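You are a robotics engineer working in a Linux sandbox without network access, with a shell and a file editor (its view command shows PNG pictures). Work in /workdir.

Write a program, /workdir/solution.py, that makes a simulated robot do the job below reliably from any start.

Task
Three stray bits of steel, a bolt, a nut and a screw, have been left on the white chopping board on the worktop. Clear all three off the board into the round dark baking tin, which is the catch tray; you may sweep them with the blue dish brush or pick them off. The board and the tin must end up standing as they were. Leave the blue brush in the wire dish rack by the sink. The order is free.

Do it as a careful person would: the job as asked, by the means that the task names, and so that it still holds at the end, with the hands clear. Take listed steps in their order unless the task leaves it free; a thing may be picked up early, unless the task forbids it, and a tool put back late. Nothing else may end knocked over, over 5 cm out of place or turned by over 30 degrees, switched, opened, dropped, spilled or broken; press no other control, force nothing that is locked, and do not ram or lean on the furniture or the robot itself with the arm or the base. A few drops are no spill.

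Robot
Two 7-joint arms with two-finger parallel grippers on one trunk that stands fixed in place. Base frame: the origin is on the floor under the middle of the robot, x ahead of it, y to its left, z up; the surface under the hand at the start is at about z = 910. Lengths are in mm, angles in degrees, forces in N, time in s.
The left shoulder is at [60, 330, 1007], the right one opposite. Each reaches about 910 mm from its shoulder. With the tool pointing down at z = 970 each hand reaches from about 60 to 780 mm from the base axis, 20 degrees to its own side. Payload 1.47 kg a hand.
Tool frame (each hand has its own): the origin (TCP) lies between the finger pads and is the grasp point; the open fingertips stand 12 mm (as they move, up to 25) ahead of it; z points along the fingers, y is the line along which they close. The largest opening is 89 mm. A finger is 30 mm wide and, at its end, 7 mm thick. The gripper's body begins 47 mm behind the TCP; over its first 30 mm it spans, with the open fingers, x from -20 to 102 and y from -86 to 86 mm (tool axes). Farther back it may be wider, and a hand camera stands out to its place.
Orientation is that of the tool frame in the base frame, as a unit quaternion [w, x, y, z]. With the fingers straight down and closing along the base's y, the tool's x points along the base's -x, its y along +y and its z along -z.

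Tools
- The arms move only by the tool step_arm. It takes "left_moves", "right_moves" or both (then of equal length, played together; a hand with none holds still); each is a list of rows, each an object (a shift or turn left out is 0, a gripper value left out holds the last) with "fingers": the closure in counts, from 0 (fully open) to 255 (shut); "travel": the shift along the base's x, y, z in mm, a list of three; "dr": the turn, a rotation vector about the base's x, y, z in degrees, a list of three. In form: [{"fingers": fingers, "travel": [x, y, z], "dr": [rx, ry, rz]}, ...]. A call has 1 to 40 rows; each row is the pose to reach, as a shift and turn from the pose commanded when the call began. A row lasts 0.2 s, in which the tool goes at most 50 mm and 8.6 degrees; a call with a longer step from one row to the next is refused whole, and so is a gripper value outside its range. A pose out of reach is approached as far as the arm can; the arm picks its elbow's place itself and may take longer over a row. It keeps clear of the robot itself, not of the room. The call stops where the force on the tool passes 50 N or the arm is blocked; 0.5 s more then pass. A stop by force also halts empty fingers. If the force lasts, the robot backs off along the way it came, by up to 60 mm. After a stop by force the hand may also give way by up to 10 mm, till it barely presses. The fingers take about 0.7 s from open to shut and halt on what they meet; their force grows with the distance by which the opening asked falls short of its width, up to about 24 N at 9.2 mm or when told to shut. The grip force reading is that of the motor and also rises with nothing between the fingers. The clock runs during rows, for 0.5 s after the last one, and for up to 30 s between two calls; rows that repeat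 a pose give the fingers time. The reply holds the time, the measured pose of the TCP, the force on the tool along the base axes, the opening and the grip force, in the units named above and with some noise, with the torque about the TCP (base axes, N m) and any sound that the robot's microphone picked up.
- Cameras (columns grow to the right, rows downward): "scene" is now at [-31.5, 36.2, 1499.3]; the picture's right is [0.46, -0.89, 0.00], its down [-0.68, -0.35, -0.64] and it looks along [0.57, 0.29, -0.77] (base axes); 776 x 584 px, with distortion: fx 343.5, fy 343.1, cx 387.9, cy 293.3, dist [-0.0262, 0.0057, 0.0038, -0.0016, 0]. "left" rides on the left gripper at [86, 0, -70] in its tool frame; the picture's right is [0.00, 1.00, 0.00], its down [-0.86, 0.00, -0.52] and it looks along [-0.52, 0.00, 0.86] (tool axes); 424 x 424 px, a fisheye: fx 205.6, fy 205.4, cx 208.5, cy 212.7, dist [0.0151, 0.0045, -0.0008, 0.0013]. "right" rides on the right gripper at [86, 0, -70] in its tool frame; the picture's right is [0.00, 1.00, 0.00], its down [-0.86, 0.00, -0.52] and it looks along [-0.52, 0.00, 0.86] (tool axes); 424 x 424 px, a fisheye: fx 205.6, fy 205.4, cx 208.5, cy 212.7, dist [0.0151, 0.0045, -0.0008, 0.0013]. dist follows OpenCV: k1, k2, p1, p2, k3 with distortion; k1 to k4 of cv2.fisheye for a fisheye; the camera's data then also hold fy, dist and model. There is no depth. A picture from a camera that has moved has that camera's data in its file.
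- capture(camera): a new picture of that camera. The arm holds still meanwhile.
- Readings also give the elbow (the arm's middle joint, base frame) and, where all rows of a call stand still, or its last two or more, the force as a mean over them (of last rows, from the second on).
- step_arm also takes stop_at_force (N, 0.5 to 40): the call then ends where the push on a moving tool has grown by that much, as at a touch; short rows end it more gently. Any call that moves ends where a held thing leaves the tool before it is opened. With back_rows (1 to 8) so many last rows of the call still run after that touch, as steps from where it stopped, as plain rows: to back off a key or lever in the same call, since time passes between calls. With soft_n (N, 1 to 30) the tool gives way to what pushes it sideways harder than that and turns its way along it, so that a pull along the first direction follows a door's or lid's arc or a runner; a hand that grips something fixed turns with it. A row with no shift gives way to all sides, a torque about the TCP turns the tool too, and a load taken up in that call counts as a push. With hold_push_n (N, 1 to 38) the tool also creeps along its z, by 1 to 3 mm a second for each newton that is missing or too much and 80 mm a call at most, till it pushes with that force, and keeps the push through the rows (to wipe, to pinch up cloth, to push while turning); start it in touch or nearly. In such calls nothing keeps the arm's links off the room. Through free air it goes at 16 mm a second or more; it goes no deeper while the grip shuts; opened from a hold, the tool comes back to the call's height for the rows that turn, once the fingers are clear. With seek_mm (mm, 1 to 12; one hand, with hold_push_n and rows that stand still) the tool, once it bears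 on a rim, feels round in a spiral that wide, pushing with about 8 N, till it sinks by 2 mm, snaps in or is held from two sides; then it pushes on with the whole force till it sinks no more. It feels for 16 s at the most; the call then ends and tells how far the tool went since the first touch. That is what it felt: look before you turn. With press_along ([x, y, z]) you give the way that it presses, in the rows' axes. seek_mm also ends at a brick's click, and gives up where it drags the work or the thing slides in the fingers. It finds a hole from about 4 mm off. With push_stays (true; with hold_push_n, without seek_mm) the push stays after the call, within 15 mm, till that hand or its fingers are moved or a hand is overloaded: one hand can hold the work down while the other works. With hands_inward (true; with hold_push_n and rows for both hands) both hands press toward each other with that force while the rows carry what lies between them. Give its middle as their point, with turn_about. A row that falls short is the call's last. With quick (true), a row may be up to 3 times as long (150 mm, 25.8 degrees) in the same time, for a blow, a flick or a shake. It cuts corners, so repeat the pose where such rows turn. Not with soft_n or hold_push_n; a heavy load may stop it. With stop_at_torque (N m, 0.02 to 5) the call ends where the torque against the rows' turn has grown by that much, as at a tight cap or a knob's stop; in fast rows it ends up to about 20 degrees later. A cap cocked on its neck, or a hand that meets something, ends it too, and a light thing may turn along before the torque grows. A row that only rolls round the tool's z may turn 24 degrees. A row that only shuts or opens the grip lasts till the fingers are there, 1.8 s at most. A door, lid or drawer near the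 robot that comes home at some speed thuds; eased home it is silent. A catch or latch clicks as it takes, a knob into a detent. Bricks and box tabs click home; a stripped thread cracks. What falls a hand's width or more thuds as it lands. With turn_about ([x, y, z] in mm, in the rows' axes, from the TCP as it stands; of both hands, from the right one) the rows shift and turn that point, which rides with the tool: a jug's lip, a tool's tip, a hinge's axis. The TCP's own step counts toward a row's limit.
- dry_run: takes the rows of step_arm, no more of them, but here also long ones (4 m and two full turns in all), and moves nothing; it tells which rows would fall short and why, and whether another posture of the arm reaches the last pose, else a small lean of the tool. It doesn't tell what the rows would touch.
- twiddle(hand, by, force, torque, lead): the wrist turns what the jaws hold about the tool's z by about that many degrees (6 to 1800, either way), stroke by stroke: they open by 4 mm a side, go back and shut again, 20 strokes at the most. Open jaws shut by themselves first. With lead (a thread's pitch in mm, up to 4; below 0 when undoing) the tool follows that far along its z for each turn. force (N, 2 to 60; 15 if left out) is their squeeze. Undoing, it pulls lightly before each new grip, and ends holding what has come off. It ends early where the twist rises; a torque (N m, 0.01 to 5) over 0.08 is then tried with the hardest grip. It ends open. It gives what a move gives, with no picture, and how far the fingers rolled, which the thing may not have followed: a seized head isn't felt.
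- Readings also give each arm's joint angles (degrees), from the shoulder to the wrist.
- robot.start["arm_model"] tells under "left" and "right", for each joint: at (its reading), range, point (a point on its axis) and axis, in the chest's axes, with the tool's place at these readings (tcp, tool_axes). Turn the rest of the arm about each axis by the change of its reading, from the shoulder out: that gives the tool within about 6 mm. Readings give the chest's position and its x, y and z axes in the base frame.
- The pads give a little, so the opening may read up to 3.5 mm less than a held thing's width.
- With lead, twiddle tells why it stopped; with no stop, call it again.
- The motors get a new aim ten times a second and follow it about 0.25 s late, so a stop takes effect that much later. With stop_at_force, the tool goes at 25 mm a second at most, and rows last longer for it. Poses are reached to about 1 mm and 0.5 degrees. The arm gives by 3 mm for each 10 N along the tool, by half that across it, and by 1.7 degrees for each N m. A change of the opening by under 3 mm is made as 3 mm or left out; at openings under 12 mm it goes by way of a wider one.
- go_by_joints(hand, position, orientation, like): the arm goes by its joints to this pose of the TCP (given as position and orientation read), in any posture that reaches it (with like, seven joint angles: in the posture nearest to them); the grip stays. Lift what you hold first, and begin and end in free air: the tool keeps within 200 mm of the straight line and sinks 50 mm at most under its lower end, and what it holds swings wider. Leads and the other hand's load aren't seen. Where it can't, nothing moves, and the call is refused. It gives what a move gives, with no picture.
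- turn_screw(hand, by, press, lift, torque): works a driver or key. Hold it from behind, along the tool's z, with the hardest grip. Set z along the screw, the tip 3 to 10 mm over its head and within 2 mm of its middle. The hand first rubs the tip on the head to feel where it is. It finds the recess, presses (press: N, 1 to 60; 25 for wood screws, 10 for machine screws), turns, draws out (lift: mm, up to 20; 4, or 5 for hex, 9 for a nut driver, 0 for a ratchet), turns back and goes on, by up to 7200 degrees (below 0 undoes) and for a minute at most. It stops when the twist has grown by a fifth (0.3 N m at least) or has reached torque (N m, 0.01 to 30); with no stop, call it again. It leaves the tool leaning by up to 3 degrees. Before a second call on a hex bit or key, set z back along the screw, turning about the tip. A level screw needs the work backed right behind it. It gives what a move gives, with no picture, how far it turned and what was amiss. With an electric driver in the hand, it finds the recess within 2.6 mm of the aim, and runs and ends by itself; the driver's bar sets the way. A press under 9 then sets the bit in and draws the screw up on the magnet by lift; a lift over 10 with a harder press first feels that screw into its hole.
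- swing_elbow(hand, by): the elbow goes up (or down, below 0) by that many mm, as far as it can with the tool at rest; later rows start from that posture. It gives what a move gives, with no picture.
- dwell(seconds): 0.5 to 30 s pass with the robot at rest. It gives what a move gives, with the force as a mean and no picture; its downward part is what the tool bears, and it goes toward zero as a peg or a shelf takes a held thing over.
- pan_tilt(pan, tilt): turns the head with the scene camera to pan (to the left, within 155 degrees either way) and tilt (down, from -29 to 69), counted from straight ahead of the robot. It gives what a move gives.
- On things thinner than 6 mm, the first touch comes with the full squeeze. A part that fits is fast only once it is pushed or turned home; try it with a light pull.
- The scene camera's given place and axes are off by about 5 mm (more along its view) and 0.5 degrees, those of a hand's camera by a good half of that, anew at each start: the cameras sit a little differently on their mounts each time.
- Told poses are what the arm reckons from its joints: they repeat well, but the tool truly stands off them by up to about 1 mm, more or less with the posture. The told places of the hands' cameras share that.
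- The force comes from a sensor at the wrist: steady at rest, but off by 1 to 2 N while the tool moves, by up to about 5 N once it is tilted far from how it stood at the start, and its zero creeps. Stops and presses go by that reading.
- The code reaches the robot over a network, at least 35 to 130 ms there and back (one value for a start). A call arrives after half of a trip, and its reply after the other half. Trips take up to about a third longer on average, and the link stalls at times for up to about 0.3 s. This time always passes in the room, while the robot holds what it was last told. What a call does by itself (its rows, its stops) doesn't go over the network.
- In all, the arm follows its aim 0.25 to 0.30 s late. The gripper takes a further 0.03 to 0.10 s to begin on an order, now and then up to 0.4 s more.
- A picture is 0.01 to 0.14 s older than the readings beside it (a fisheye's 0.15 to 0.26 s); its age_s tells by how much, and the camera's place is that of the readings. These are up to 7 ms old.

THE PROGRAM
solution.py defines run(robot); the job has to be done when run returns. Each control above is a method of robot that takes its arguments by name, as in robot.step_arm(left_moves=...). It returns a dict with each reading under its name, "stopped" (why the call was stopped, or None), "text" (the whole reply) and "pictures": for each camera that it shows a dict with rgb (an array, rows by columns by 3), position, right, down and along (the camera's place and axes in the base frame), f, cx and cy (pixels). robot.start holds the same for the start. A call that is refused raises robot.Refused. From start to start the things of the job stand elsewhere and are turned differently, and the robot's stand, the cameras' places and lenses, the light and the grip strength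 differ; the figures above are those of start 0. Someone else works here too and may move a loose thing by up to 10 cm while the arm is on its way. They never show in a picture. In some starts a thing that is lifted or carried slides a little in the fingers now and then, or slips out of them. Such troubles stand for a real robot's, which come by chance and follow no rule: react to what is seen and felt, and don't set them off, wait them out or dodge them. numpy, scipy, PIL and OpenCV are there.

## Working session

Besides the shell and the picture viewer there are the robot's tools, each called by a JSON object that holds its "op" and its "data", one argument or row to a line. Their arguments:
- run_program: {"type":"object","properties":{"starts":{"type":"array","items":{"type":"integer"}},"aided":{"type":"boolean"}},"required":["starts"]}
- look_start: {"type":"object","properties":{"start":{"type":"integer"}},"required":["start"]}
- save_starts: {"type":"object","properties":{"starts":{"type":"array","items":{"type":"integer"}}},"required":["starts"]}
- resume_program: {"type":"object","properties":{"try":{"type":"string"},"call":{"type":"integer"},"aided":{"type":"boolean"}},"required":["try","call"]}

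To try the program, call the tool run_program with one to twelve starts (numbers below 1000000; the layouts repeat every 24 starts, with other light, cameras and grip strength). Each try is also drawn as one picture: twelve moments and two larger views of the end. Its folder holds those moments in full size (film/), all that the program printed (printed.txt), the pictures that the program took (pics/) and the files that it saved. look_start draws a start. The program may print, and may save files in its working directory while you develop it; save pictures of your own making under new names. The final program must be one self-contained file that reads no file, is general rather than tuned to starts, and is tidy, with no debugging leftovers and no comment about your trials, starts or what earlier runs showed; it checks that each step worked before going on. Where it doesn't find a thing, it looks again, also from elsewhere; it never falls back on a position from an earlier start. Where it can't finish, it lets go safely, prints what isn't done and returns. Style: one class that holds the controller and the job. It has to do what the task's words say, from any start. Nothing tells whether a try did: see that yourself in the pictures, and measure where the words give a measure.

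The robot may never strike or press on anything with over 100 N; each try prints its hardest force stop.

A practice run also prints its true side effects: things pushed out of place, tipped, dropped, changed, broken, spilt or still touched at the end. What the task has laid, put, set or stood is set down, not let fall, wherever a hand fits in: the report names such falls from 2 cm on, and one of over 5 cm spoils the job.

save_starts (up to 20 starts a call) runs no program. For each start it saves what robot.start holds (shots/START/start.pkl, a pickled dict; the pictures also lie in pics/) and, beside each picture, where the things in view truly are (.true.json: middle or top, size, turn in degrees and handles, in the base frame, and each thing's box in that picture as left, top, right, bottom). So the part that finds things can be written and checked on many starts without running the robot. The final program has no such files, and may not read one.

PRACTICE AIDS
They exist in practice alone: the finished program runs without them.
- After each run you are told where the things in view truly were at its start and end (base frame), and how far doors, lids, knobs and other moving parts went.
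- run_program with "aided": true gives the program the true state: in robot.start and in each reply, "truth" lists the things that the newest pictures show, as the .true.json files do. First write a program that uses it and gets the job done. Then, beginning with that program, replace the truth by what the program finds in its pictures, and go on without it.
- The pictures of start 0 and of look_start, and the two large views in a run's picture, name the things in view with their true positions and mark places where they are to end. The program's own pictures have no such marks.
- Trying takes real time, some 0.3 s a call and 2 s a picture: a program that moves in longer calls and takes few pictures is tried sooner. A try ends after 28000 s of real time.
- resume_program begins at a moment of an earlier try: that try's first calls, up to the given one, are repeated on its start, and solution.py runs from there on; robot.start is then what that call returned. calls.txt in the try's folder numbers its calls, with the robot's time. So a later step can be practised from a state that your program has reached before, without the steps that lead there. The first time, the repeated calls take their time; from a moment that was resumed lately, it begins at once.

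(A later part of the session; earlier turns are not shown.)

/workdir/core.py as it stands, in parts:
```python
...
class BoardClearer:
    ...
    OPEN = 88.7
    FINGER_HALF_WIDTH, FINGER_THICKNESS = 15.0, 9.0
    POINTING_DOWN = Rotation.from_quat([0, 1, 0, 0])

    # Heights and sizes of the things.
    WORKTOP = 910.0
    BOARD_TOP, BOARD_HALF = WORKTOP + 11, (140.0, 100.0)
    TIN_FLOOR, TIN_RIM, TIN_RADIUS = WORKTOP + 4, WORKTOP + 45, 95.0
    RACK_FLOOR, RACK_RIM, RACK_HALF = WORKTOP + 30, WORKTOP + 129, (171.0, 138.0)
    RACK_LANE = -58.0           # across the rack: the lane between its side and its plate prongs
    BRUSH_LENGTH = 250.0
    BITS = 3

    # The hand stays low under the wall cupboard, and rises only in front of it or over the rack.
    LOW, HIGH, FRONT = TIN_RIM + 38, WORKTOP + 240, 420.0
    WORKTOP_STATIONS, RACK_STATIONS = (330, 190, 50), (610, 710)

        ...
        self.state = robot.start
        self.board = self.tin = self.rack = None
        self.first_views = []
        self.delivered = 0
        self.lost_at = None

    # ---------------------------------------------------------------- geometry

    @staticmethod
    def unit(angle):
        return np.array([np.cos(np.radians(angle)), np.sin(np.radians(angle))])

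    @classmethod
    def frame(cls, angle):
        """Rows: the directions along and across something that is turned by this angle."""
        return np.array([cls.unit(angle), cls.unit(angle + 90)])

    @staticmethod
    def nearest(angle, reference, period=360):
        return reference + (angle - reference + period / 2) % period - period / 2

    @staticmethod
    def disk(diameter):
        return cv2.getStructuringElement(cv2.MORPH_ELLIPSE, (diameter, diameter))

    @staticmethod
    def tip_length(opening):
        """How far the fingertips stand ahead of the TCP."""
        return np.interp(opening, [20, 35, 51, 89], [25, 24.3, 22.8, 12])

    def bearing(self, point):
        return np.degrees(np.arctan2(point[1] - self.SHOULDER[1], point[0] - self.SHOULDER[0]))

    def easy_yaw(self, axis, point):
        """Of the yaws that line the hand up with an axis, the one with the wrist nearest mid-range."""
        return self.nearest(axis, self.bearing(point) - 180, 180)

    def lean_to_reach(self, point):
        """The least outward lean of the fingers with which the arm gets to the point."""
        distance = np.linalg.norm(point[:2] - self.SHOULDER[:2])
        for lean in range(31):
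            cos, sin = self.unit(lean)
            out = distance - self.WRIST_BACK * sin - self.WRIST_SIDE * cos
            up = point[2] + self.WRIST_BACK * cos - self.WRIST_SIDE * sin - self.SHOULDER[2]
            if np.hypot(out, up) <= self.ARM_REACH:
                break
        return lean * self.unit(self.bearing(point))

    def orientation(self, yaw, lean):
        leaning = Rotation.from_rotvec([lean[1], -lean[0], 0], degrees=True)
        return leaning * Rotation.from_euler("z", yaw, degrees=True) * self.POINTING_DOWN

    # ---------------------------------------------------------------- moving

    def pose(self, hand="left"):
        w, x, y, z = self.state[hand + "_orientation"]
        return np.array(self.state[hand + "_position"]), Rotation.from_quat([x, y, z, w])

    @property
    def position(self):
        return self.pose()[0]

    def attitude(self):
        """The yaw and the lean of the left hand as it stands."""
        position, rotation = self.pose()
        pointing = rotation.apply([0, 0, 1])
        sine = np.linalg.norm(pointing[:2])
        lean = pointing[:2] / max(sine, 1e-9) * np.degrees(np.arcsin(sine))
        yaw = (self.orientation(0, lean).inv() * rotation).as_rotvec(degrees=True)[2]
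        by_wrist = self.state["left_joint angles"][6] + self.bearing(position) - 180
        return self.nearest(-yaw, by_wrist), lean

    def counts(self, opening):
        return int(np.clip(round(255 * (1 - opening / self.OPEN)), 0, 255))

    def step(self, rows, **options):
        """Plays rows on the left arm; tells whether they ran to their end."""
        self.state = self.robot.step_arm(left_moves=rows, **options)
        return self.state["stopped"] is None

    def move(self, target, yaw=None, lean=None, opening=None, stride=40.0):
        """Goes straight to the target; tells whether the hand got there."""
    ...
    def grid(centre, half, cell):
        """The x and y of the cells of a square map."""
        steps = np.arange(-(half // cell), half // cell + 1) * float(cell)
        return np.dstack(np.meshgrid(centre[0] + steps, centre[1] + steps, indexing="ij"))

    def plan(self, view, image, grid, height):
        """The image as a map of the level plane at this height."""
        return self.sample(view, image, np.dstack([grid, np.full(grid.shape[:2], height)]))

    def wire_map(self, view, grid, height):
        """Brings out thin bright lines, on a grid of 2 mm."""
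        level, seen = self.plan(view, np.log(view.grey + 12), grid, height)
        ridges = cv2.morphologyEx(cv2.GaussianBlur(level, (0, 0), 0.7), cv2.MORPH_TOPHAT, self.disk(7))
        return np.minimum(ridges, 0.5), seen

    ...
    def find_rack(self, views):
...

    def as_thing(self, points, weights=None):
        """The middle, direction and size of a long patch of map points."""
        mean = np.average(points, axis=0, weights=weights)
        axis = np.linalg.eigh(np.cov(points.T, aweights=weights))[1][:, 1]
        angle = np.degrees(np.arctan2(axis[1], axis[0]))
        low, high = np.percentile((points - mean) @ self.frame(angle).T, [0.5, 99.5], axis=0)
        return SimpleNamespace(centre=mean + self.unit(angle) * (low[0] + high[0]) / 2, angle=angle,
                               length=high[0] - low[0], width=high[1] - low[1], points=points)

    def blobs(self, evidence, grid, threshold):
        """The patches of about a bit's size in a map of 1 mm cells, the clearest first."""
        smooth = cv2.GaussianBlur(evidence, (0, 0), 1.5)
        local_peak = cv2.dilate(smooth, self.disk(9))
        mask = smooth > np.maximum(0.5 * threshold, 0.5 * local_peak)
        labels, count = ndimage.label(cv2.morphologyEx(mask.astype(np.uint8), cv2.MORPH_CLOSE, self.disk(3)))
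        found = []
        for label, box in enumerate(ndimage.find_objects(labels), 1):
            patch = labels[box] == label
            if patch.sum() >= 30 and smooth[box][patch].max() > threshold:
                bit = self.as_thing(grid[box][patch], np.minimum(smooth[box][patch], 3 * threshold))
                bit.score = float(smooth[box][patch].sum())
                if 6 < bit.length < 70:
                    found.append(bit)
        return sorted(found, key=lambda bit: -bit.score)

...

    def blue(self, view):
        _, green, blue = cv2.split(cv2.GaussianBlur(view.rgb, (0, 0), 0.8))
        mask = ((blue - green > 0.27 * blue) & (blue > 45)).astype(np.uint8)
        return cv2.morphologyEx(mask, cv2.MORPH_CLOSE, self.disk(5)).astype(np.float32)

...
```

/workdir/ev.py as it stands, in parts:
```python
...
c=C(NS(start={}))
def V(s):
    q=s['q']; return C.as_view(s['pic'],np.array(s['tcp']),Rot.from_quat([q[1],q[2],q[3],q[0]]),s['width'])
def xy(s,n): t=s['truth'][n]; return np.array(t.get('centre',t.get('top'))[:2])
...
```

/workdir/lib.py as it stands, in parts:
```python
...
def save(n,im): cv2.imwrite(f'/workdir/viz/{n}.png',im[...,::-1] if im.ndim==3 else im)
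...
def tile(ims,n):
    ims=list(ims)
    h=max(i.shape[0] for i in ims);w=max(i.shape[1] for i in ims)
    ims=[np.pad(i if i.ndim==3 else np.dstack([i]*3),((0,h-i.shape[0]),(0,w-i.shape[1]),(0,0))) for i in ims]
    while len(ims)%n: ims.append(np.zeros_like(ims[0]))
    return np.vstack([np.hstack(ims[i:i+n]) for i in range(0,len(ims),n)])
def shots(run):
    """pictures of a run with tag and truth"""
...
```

View /workdir/viz/d1.png

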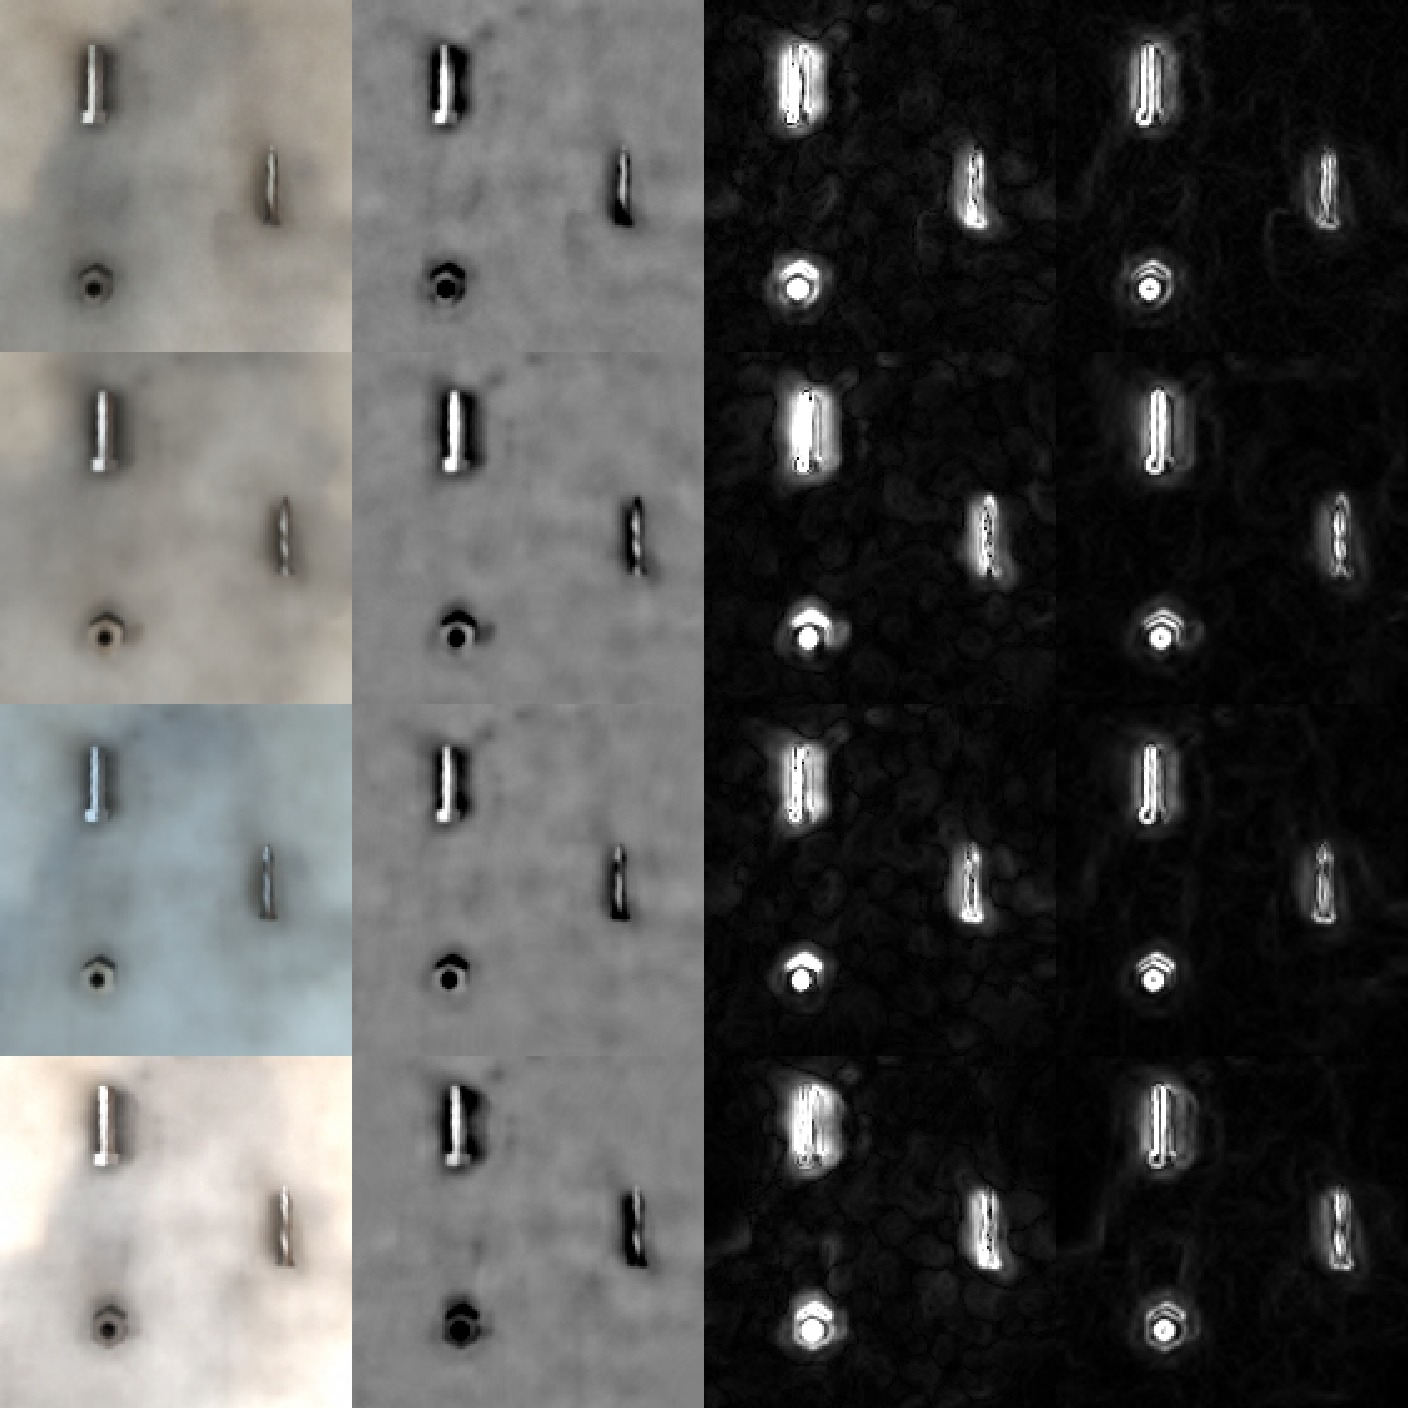

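View /workdir/viz/d2.png

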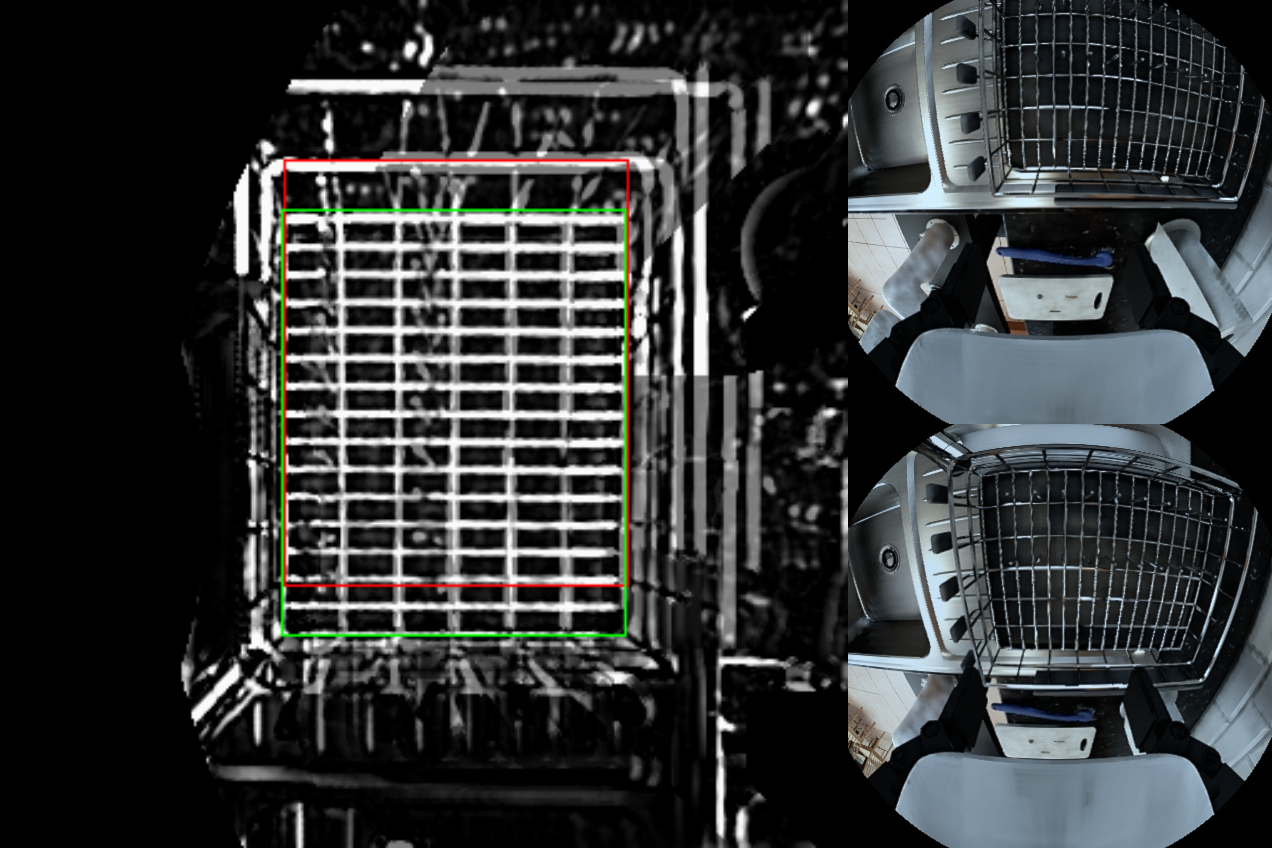

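```bash
cd /workdir && cat > dbg1.py <<'E'
from ev import *
ims=[]
for r in [5,8]:
  sh=shots(f'runs/005_start{r}'); vs=[V(s) for s in sh]
  ctr=c.find_rack(vs[:2]).centre if r!=5 else xy(sh[5],'dish rack')+[-3,64]
  for h in [988,1025,1035]:
    g=c.grid(ctr,250,2)
    ms=[c.wire_map(v,g,h) for v in vs[:2]]
    im=np.dstack([np.clip(a*b*500,0,255).astype(np.uint8) for a,b in ms+ms[1:]])
    im=grid(cv2.resize(im[::-1,::-1],(502,502)),-251,251,-251,251,1)
    ims.append(im)
save('d2',tile(ims,3))
E
python dbg1.py
```

```text
(no output)
```

View /workdir/viz/d2.png

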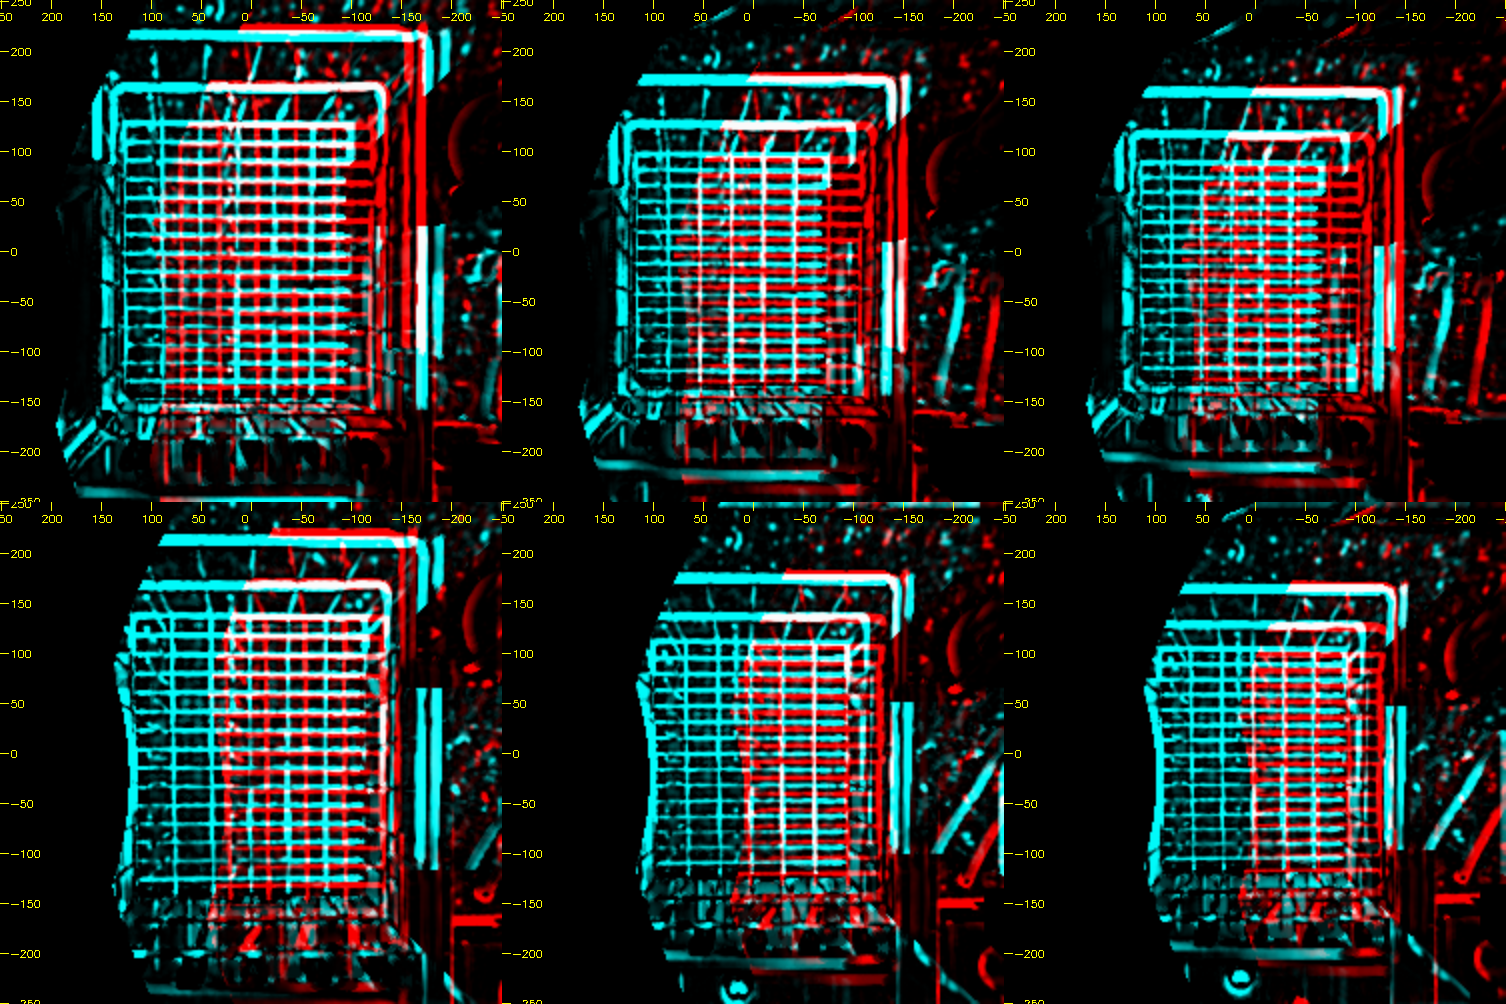

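```bash
cd /workdir && python - <<'E'
s=open('core.py').read()
a=s.index('    @staticmethod\n    def best_match'); b=s.index('    def as_thing')
s=s[:a]+'''    @staticmethod
    def contrast(maps, thing, around, least_seen):
        """For each cell: how far the maps under a thing's mask lie above those round it."""
        total = sum(values * seen for values, seen in maps).astype(np.float32)
        weight = sum(seen.astype(np.float32) for _, seen in maps)
        layers = np.dstack([total / np.maximum(weight, 1), np.minimum(weight, 1)])
        inner, outer = (cv2.filter2D(layers, -1, mask / mask.sum(), borderType=cv2.BORDER_CONSTANT)
                        for mask in (thing, around))
        inside, outside = (a[..., 0] / np.maximum(a[..., 1], 0.05) for a in (inner, outer))
        return (inside - outside) * np.minimum(inner[..., 1] / least_seen, 1)

    @staticmethod
    def best_match(grid, scores, least):
        """The place and angle of the highest score, given a map of scores for each angle."""
        angle, score = max(scores.items(), key=lambda item: item[1].max())
        centre = grid[np.unravel_index(score.argmax(), score.shape)]
        return SimpleNamespace(centre=centre, angle=angle, score=score.max()) if score.max() > least else None

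    @staticmethod
    def wire_masks(distance):
        """The masks of a wire and of its surroundings, from each cell's distance to the wire."""
        return np.exp(-(distance / 2.5) ** 2), np.exp(-((np.abs(distance) - 9) / 2.8) ** 2)

    # ---------------------------------------------------------------- finding things

    def beyond_edge(self, points, centre, angle, half):
        """How far the points lie outside a rectangle; below 0 inside it."""
        return (np.abs((points - centre) @ self.frame(angle).T) - half).max(axis=-1)

    def find_board(self, views, near=(540, 240), half=400):
        grid, patch = self.grid(near, half, 3), self.grid((0, 0), 192, 3)
        maps = [self.plan(view, np.clip((view.rgb.min(axis=2) - 50) / 50, 0, 1), grid, self.BOARD_TOP)
                for view in views]
        scores = {}
        for angle in range(-90, 90, 2):
            beyond = self.beyond_edge(patch, 0, angle, self.BOARD_HALF)
            board, margin = (beyond < 0) * (1 + 4 * (beyond > -12)), (beyond > 0) & (beyond < 12)
            scores[angle] = self.contrast(maps, board, margin, 0.8)
        return self.best_match(grid, scores, 0.5)

    def find_tin(self, views, near=(540, 40), half=400):
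        grid, radius = self.grid(near, half, 2), np.linalg.norm(self.grid((0, 0), 116, 2), axis=2)
        maps = [self.wire_map(view, grid, self.TIN_RIM) for view in views]
        rims = [self.contrast(maps, *self.wire_masks(radius - self.TIN_RADIUS - error), 0.55)
                for error in (-3, -1.5, 0, 1.5, 3)]
        return self.best_match(grid, {0: np.max(rims, axis=0)}, 0.13)

    def find_rack(self, views):
        """The rack, by the grid of wires in its floor and by its rim."""
        grid, patch = self.grid((540, 770), 340, 2), self.grid((0, 0), 230, 2)
        floor_maps, rim_maps = ([self.wire_map(view, grid, height) for view in views]
                                for height in (self.RACK_FLOOR, self.RACK_RIM))
        pitch = 2 * np.array(self.RACK_HALF) / self.RACK_MESHES
        scores = {}
        for angle in range(-12, 13):
            local = patch @ self.frame(angle).T
            off_wire = np.abs((local + self.RACK_HALF + pitch / 2) % pitch - pitch / 2)
            wires = self.wire_masks(off_wire.min(axis=2))[0]
            beyond = self.beyond_edge(patch, 0, angle, self.RACK_HALF)
            floor, margin = beyond < 4, (beyond > 8) & (beyond < 30)
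            gaps = (wires < 0.1) * floor + 2 * wires * margin
            scores[angle] = (self.contrast(floor_maps, wires * floor, gaps, 0.95)
                             + self.contrast(rim_maps, *self.wire_masks(beyond - 3), 0.6))
        return self.best_match(grid, scores, 0.18)

'''+s[b:]
s=s.replace("RACK_FLOOR, RACK_RIM, RACK_HALF = WORKTOP + 30, WORKTOP + 129, (171.0, 138.0)","RACK_FLOOR, RACK_RIM = WORKTOP + 30, WORKTOP + 116\n    RACK_HALF, RACK_MESHES = (171.0, 138.0), (15, 6)")
a=s.index('    def blobs'); b=s.index('    def blue(')
s=s[:a]+'''    def blobs(self, edges, grid, threshold):
        """The patches of about a bit's size in a map of 1 mm cells, the clearest first."""
        smooth = cv2.GaussianBlur(edges, (0, 0), 1.0)
        mask = smooth > np.maximum(threshold, 0.3 * cv2.dilate(smooth, self.disk(13)))
        labels, _ = ndimage.label(cv2.morphologyEx(mask.astype(np.uint8), cv2.MORPH_CLOSE, self.disk(7)))
        found = []
        for label, box in enumerate(ndimage.find_objects(labels), 1):
            patch = labels[box] == label
            if patch.sum() >= 40:
                bit = self.as_thing(grid[box][patch], smooth[box][patch])
                bit.score = float(smooth[box][patch].sum())
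                if bit.length < 80:
                    found.append(bit)
        return sorted(found, key=lambda bit: -bit.score)

    def relief(self, view, grid, height):
        """Brightness on a grid of 1 mm, and the strength of its edges."""
        level, seen = self.plan(view, np.log(view.grey + 20), grid, height)
        level = cv2.GaussianBlur(level, (0, 0), 0.6)
        return level, cv2.morphologyEx(level, cv2.MORPH_GRADIENT, self.disk(3)), seen

    def find_bits_on_board(self, views):
        grid = self.grid(self.board.centre, 180, 1)
        on_board = self.beyond_edge(grid, self.board.centre, self.board.angle, self.BOARD_HALF) < -7
        total = weight = np.zeros(on_board.shape, np.float32)
        for view in views:
            level, edges, seen = self.relief(view, grid, self.BOARD_TOP + 3)
            if not (seen & on_board).any():
                continue
            # The worktop, also where it shows through the hanging hole, is dark over a wide area.
            dark = (level < np.median(level[seen & on_board]) - 0.7).astype(np.uint8)
            wide = cv2.morphologyEx(dark, cv2.MORPH_OPEN, self.disk(15))
            worktop = cv2.dilate(dark & cv2.dilate(wide, self.disk(41)), self.disk(15))
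            seen &= on_board & (worktop == 0)
            total, weight = total + edges * seen, weight + seen
        return self.blobs(total / np.maximum(weight, 1), grid, 0.11)

    def find_bits_in_tin(self, views):
        grid = self.grid(self.tin.centre, 110, 1)
        floor = np.linalg.norm(grid - self.tin.centre, axis=2) < self.TIN_RADIUS - 18
        total = weight = np.zeros(floor.shape, np.float32)
        for view in views:
            _, edges, seen = self.relief(view, grid, self.TIN_FLOOR + 3)
            share = (view.eye[2] - self.TIN_RIM) / (view.eye[2] - self.TIN_FLOOR)
            at_rim = view.eye[:2] + share * (grid - view.eye[:2])
            seen &= floor & (np.linalg.norm(at_rim - self.tin.centre, axis=2) < self.TIN_RADIUS - 12)
            total, weight = total + edges * seen, weight + seen
        return self.blobs(total / np.maximum(weight, 1), grid, 0.15)

'''+s[b:]
open('core.py','w').write(s)
E
python ev.py | grep -v -E "tinheld|close|  end|  brush"
```

```text
2 board (array([-4., -3.]), 0.0, np.float32(0.76)) tin (array([-6., -3.]), 0.0, np.float32(0.24)) rack (array([-5., -2.]), 0.0, np.float32(0.39)) end (array([-5., -4.]), 0.0, np.float32(0.36))
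    board bolt[-2.2  2.5] a-5 36x19 s169 | crew[-5.5  2.8] a-2 31x14 s74 |  nut[-1.1  2.3] a-5 16x19 s70
    bit bolt[-3.  3.] a-1 38x19 s115 | crew[-4.7  2.9] a2 35x9 s76
    tin crew[-3.7  3.8] a-31 34x8 s124
    board bolt[-2.5  3.9] a-2 36x19 s165 |  nut[-1.5  3.3] a-0 17x18 s69
    bit bolt[-3.9  2.5] a2 34x16 s179 |  nut[-1.   3.6] a72 18x16 s75 |  nut[-76.5 -90.5] a-0 53x3 s36
    bit bolt[-4.3  2.8] a-5 37x19 s158 |  nut[-1.5  2.7] a0 17x15 s97
    tin crew[-3.3  4.2] a-32 35x8 s131 |  nut[-1.7  3.6] a-24 18x18 s119
    board bolt[-2.9  5. ] a1 34x21 s162
    bit bolt[-4.5  3. ] a-0 39x15 s140 | bolt[ -70.7 -124.2] a1 17x4 s18
    tin bolt[-3.3  4.2] a-31 36x10 s255 |  nut[-2.1  4.5] a-17 18x18 s119 | crew[-3.3  3.8] a-30 35x8 s113
3 board (array([ 1., -3.]), 0.0, np.float32(0.81)) tin (array([ 2., -3.]), 0.0, np.float32(0.36)) rack (array([-45.,  -4.]), 0.0, np.float32(0.31)) end (array([25., -4.]), 0.0, np.float32(0.29))
    board bolt[-2.  -1.2] a-2 34x19 s175 | crew[-2.5 -1.7] a-2 33x13 s73 |  nut[ 0.3 -2.2] a-13 17x17 s73
    bit bolt[-2.5 -0.2] a-0 37x20 s125 | crew[-4.4 -2.2] a1 35x10 s50 |  nut[5.4 2.7] a-55 13x4 s8
    tin crew[-3.5 -0.4] a-36 36x10 s133
    board bolt[-1.  -2.4] a-1 36x19 s175 |  nut[ 1.5 -3.1] a-13 17x17 s65
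    bit bolt[-1.7 -1.7] a-1 35x17 s177 |  nut[ 0.5 -2.4] a1 17x15 s85
    tin crew[-3.1 -0.8] a-38 36x10 s129 |  nut[-2.3 -0.3] a-43 18x17 s119
    board bolt[-1.   0.5] a-1 34x22 s190
    bit bolt[-3.5 -2.2] a-1 37x16 s107
    tin bolt[-3.5 -0.6] a-35 37x11 s251 | crew[-3.4 -0.8] a-36 35x9 s137 |  nut[-2.3 -0.7] a-37 19x17 s122
5 board (array([-3.,  0.]), 0.0, np.float32(0.71)) tin (array([-4.,  5.]), 0.0, np.float32(0.26)) rack (array([ -5., -10.]), 0.0, np.float32(0.3)) end (array([ -5., -12.]), -1.0, np.float32(0.27))
    board bolt[-2.   1.4] a-2 32x18 s136 |  nut[3.9 0.5] a-17 16x14 s71 | crew[-2.   4.5] a1 32x13 s65
    bit bolt[ 1.  -1.2] a-1 36x18 s97 | crew[-0.   1.8] a4 30x9 s25
    bit bolt[-1.5 -1.1] a2 35x17 s89 |  nut[ 4.2 -2.2] a-26 19x16 s69 | crew[-0.5  1.2] a-1 33x9 s53
    tin crew[-6.9 10.4] a-44 50x17 s118
    board bolt[-2.   2.7] a-3 32x18 s149 |  nut[3.8 1.8] a-15 17x14 s71
    bit bolt[-1.5  3.3] a0 33x14 s125 |  nut[4.  2.8] a-1 16x14 s87 |  nut[-90.3  15.8] a73 14x7 s17
    tin  nut[0.1 3.1] a-40 17x16 s124 | crew[-5.6  7.9] a-38 46x11 s124
    board bolt[-1.5  1.9] a-1 33x18 s156
    bit bolt[0.5 2.5] a-0 35x14 s116 | bolt[ -43.4 -119. ] a-0 73x4 s109
    tin bolt[-1.3  1.8] a-35 35x11 s230 | crew[-6.6  9.9] a-42 50x16 s119 |  nut[0.6 2.9] a-45 18x16 s110
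8 board (array([3., 4.]), 0.0, np.float32(0.8)) tin (array([2., 3.]), 0.0, np.float32(0.28)) rack (array([3., 4.]), 0.0, np.float32(0.5)) end (array([5., 4.]), 0.0, np.float32(0.38))
    board bolt[ 1.5 -1.8] a-1 37x22 s161 | crew[ 0.9 -1.9] a3 32x13 s83 |  nut[ 4.  -3.1] a-10 21x17 s68
    bit bolt[ 1.5 -3.4] a1 37x21 s111 | crew[ 0.1 -2.6] a2 34x11 s58
    tin crew[-8.4 -1. ] a-36 45x40 s155
    board bolt[ 1.4 -1.3] a3 35x22 s174 |  nut[ 5.1 -4.8] a-48 19x21 s75
    bit bolt[ 0.9 -2.3] a4 34x21 s169 |  nut[ 4.5 -3.2] a9 17x19 s82
    tin crew[-7.4 -2.7] a-32 44x35 s153 |  nut[-0.6 -4.3] a-48 19x16 s129
    board bolt[ 1.5 -0.7] a1 35x19 s169
    bit bolt[ 1.  -3.1] a0 36x15 s126 | bolt[-167.5   -6. ] a90 54x4 s51
    tin bolt[-1.6 -4.1] a-36 36x10 s254 | crew[-8.  -1.6] a-34 45x38 s147 |  nut[-0.8 -3.8] a-43 18x16 s136
```

```bash
cd /workdir && cat > dbg1.py <<'E'
from ev import *
np.set_printoptions(precision=2,suppress=True,linewidth=200)
ims=[]
for r in [2,3,5,8]:
  sh=shots(f'runs/005_start{r}'); vs=[V(s) for s in sh]
  for views in (vs[:2],vs[-2:]):
    ctr=xy(sh[5],'dish rack')+[1,66]
    grid,patch=c.grid(ctr,340,2),c.grid((0,0),230,2)
    fm,rm,mm=([c.wire_map(v,grid,h) for v in views] for h in (940,1026,985))
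    pitch=2*np.array(c.RACK_HALF)/c.RACK_MESHES
    off=np.abs((patch+c.RACK_HALF+pitch/2)%pitch-pitch/2); wires=c.wire_masks(off.min(axis=2))[0]
    beyond=c.beyond_edge(patch,0,0,c.RACK_HALF); floor,margin=beyond<4,(beyond>8)&(beyond<30)
    s1=c.contrast(fm,wires*floor,(wires<0.1)*floor+2*wires*margin,.95)
    s2=c.contrast(rm,*c.wire_masks(beyond-3),.6)
    s3=c.contrast(mm,*c.wire_masks(beyond+3),.6)
    pk=[]
    for k in range(-3,4):
        i=170+int(round(k*pitch[0]/2)); w=s1[i-4:i+5,165:176]; a,b=np.unravel_index(w.argmax(),w.shape); pk.append((i-4+a,165+b))
    print(r,'floor',np.array([s1[p] for p in pk]),'rim',np.array([s2[p] for p in pk]),'mid',np.array([s3[p] for p in pk]))
  m=sum(a*b for a,b in fm)/np.maximum(1,sum(b*1. for a,b in fm))
  m2=sum(a*b for a,b in rm)/np.maximum(1,sum(b*1. for a,b in rm))
  for q in (m,m2): ims.append(cv2.resize(np.clip(q*500,0,255).astype(np.uint8)[::-1,::-1][40:-40,60:-60],None,fx=1.7,fy=1.7))
save('d2',tile(ims[0::2]+ims[1::2],4))
E
python dbg1.py
```

```text
2 floor [0.23 0.26 0.28 0.31 0.3  0.27 0.24] rim [ 0.01 -0.03  0.02  0.07  0.03  0.01  0.04] mid [-0.01  0.07  0.02  0.06  0.05  0.05  0.02]
2 floor [0.21 0.21 0.24 0.27 0.25 0.23 0.2 ] rim [ 0.01 -0.    0.03  0.08  0.05  0.02  0.05] mid [0.02 0.06 0.02 0.06 0.06 0.05 0.04]
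3 floor [0.23 0.25 0.26 0.28 0.25 0.23 0.22] rim [ 0.02  0.04  0.02 -0.02  0.01  0.04  0.02] mid [-0.02  0.05  0.02 -0.04  0.04 -0.02 -0.08]
3 floor [0.21 0.22 0.23 0.26 0.22 0.2  0.19] rim [ 0.02  0.01  0.01 -0.01  0.01  0.03  0.02] mid [ 0.03  0.07  0.04 -0.01  0.07  0.   -0.06]
5 floor [0.17 0.18 0.19 0.22 0.21 0.23 0.22] rim [-0.04  0.02 -0.04  0.   -0.06 -0.05 -0.03] mid [-0.07 -0.05 -0.01  0.09 -0.03 -0.05  0.02]
5 floor [0.15 0.15 0.16 0.19 0.18 0.2  0.19] rim [-0.06  0.02 -0.03  0.02 -0.05 -0.04 -0.03] mid [-0.07 -0.05 -0.02  0.08 -0.04 -0.07  0.  ]
8 floor [0.22 0.23 0.26 0.3  0.28 0.27 0.25] rim [0.05 0.01 0.05 0.19 0.05 0.06 0.1 ] mid [ 0.11  0.07 -0.    0.08  0.03  0.08 -0.01]
8 floor [0.18 0.19 0.21 0.24 0.21 0.21 0.2 ] rim [0.04 0.02 0.01 0.13 0.05 0.06 0.07] mid [ 0.09  0.09  0.09  0.01  0.01 -0.06 -0.03]
```

View /workdir/viz/d2.png

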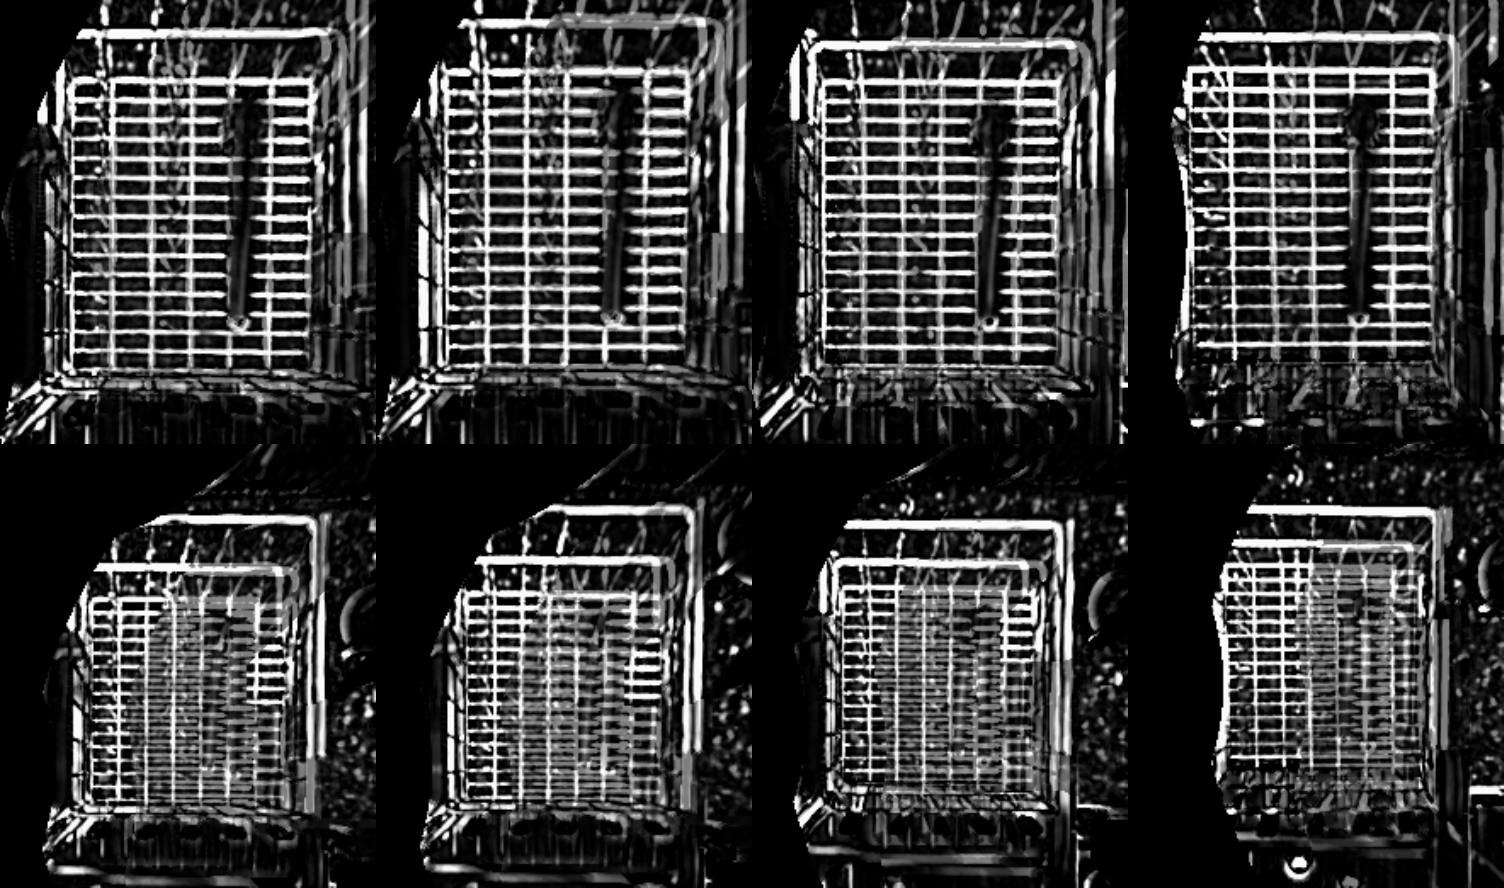

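```bash
cd /workdir && cat > dbg1.py <<'E'
from ev import *
np.set_printoptions(precision=2,suppress=True,linewidth=200)
for r in [2,3,5,8]:
  sh=shots(f'runs/005_start{r}'); vs=[V(s) for s in sh]
  for views in (vs[:2],vs[-2:]):
    ctr=xy(sh[5],'dish rack')+[1,66]
    grid,patch=c.grid(ctr,340,2),c.grid((0,0),230,2)
    fm=[c.wire_map(v,grid,940) for v in views]
    half=np.array(c.RACK_HALF); pitch=2*half/c.RACK_MESHES
    off=np.abs((patch+half+pitch/2)%pitch-pitch/2); wires=c.wire_masks(off.min(axis=2))[0]
    beyond=c.beyond_edge(patch,0,0,half); floor,margin=beyond<4,(beyond>8)&(beyond<30)
    w=1+4*(patch[...,0]>half[0]-1.5*pitch[0])
    s1=c.contrast(fm,w*wires*floor,w*((wires<0.1)*floor+5*wires*margin),.95)
    P=lambda kx,ky:s1[170+int(round(kx*pitch[0]/2))-4:,170+int(round(ky*pitch[1]/2))-4:][:9,:9].max()
    print(r,np.array([P(k,0) for k in range(-3,5)]),np.array([P(0,k) for k in (-2,-1,1,2)]),grid[np.unravel_index(s1.argmax(),s1.shape)]-ctr)
E
python dbg1.py
```

```text
2 [0.18 0.19 0.21 0.31 0.25 0.16 0.14 0.15] [0.21 0.26 0.25 0.2 ] [-4. -4.]
2 [0.16 0.14 0.16 0.27 0.21 0.14 0.12 0.12] [0.18 0.22 0.2  0.18] [-6. -4.]
3 [0.18 0.18 0.19 0.25 0.2  0.12 0.15 0.14] [0.18 0.22 0.21 0.17] [ 2. -2.]
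3 [0.16 0.16 0.16 0.24 0.18 0.11 0.12 0.12] [0.15 0.19 0.2  0.18] [ 2. -2.]
5 [0.12 0.14 0.14 0.24 0.12 0.2  0.18 0.11] [0.16 0.2  0.19 0.15] [-6. -2.]
5 [0.11 0.1  0.11 0.22 0.1  0.17 0.16 0.09] [0.15 0.17 0.17 0.15] [-6. -2.]
8 [0.16 0.17 0.18 0.31 0.21 0.18 0.1  0.2 ] [0.2  0.26 0.26 0.2 ] [2. 4.]
8 [0.14 0.12 0.13 0.24 0.12 0.17 0.16 0.12] [0.17 0.21 0.18 0.16] [4. 4.]
```

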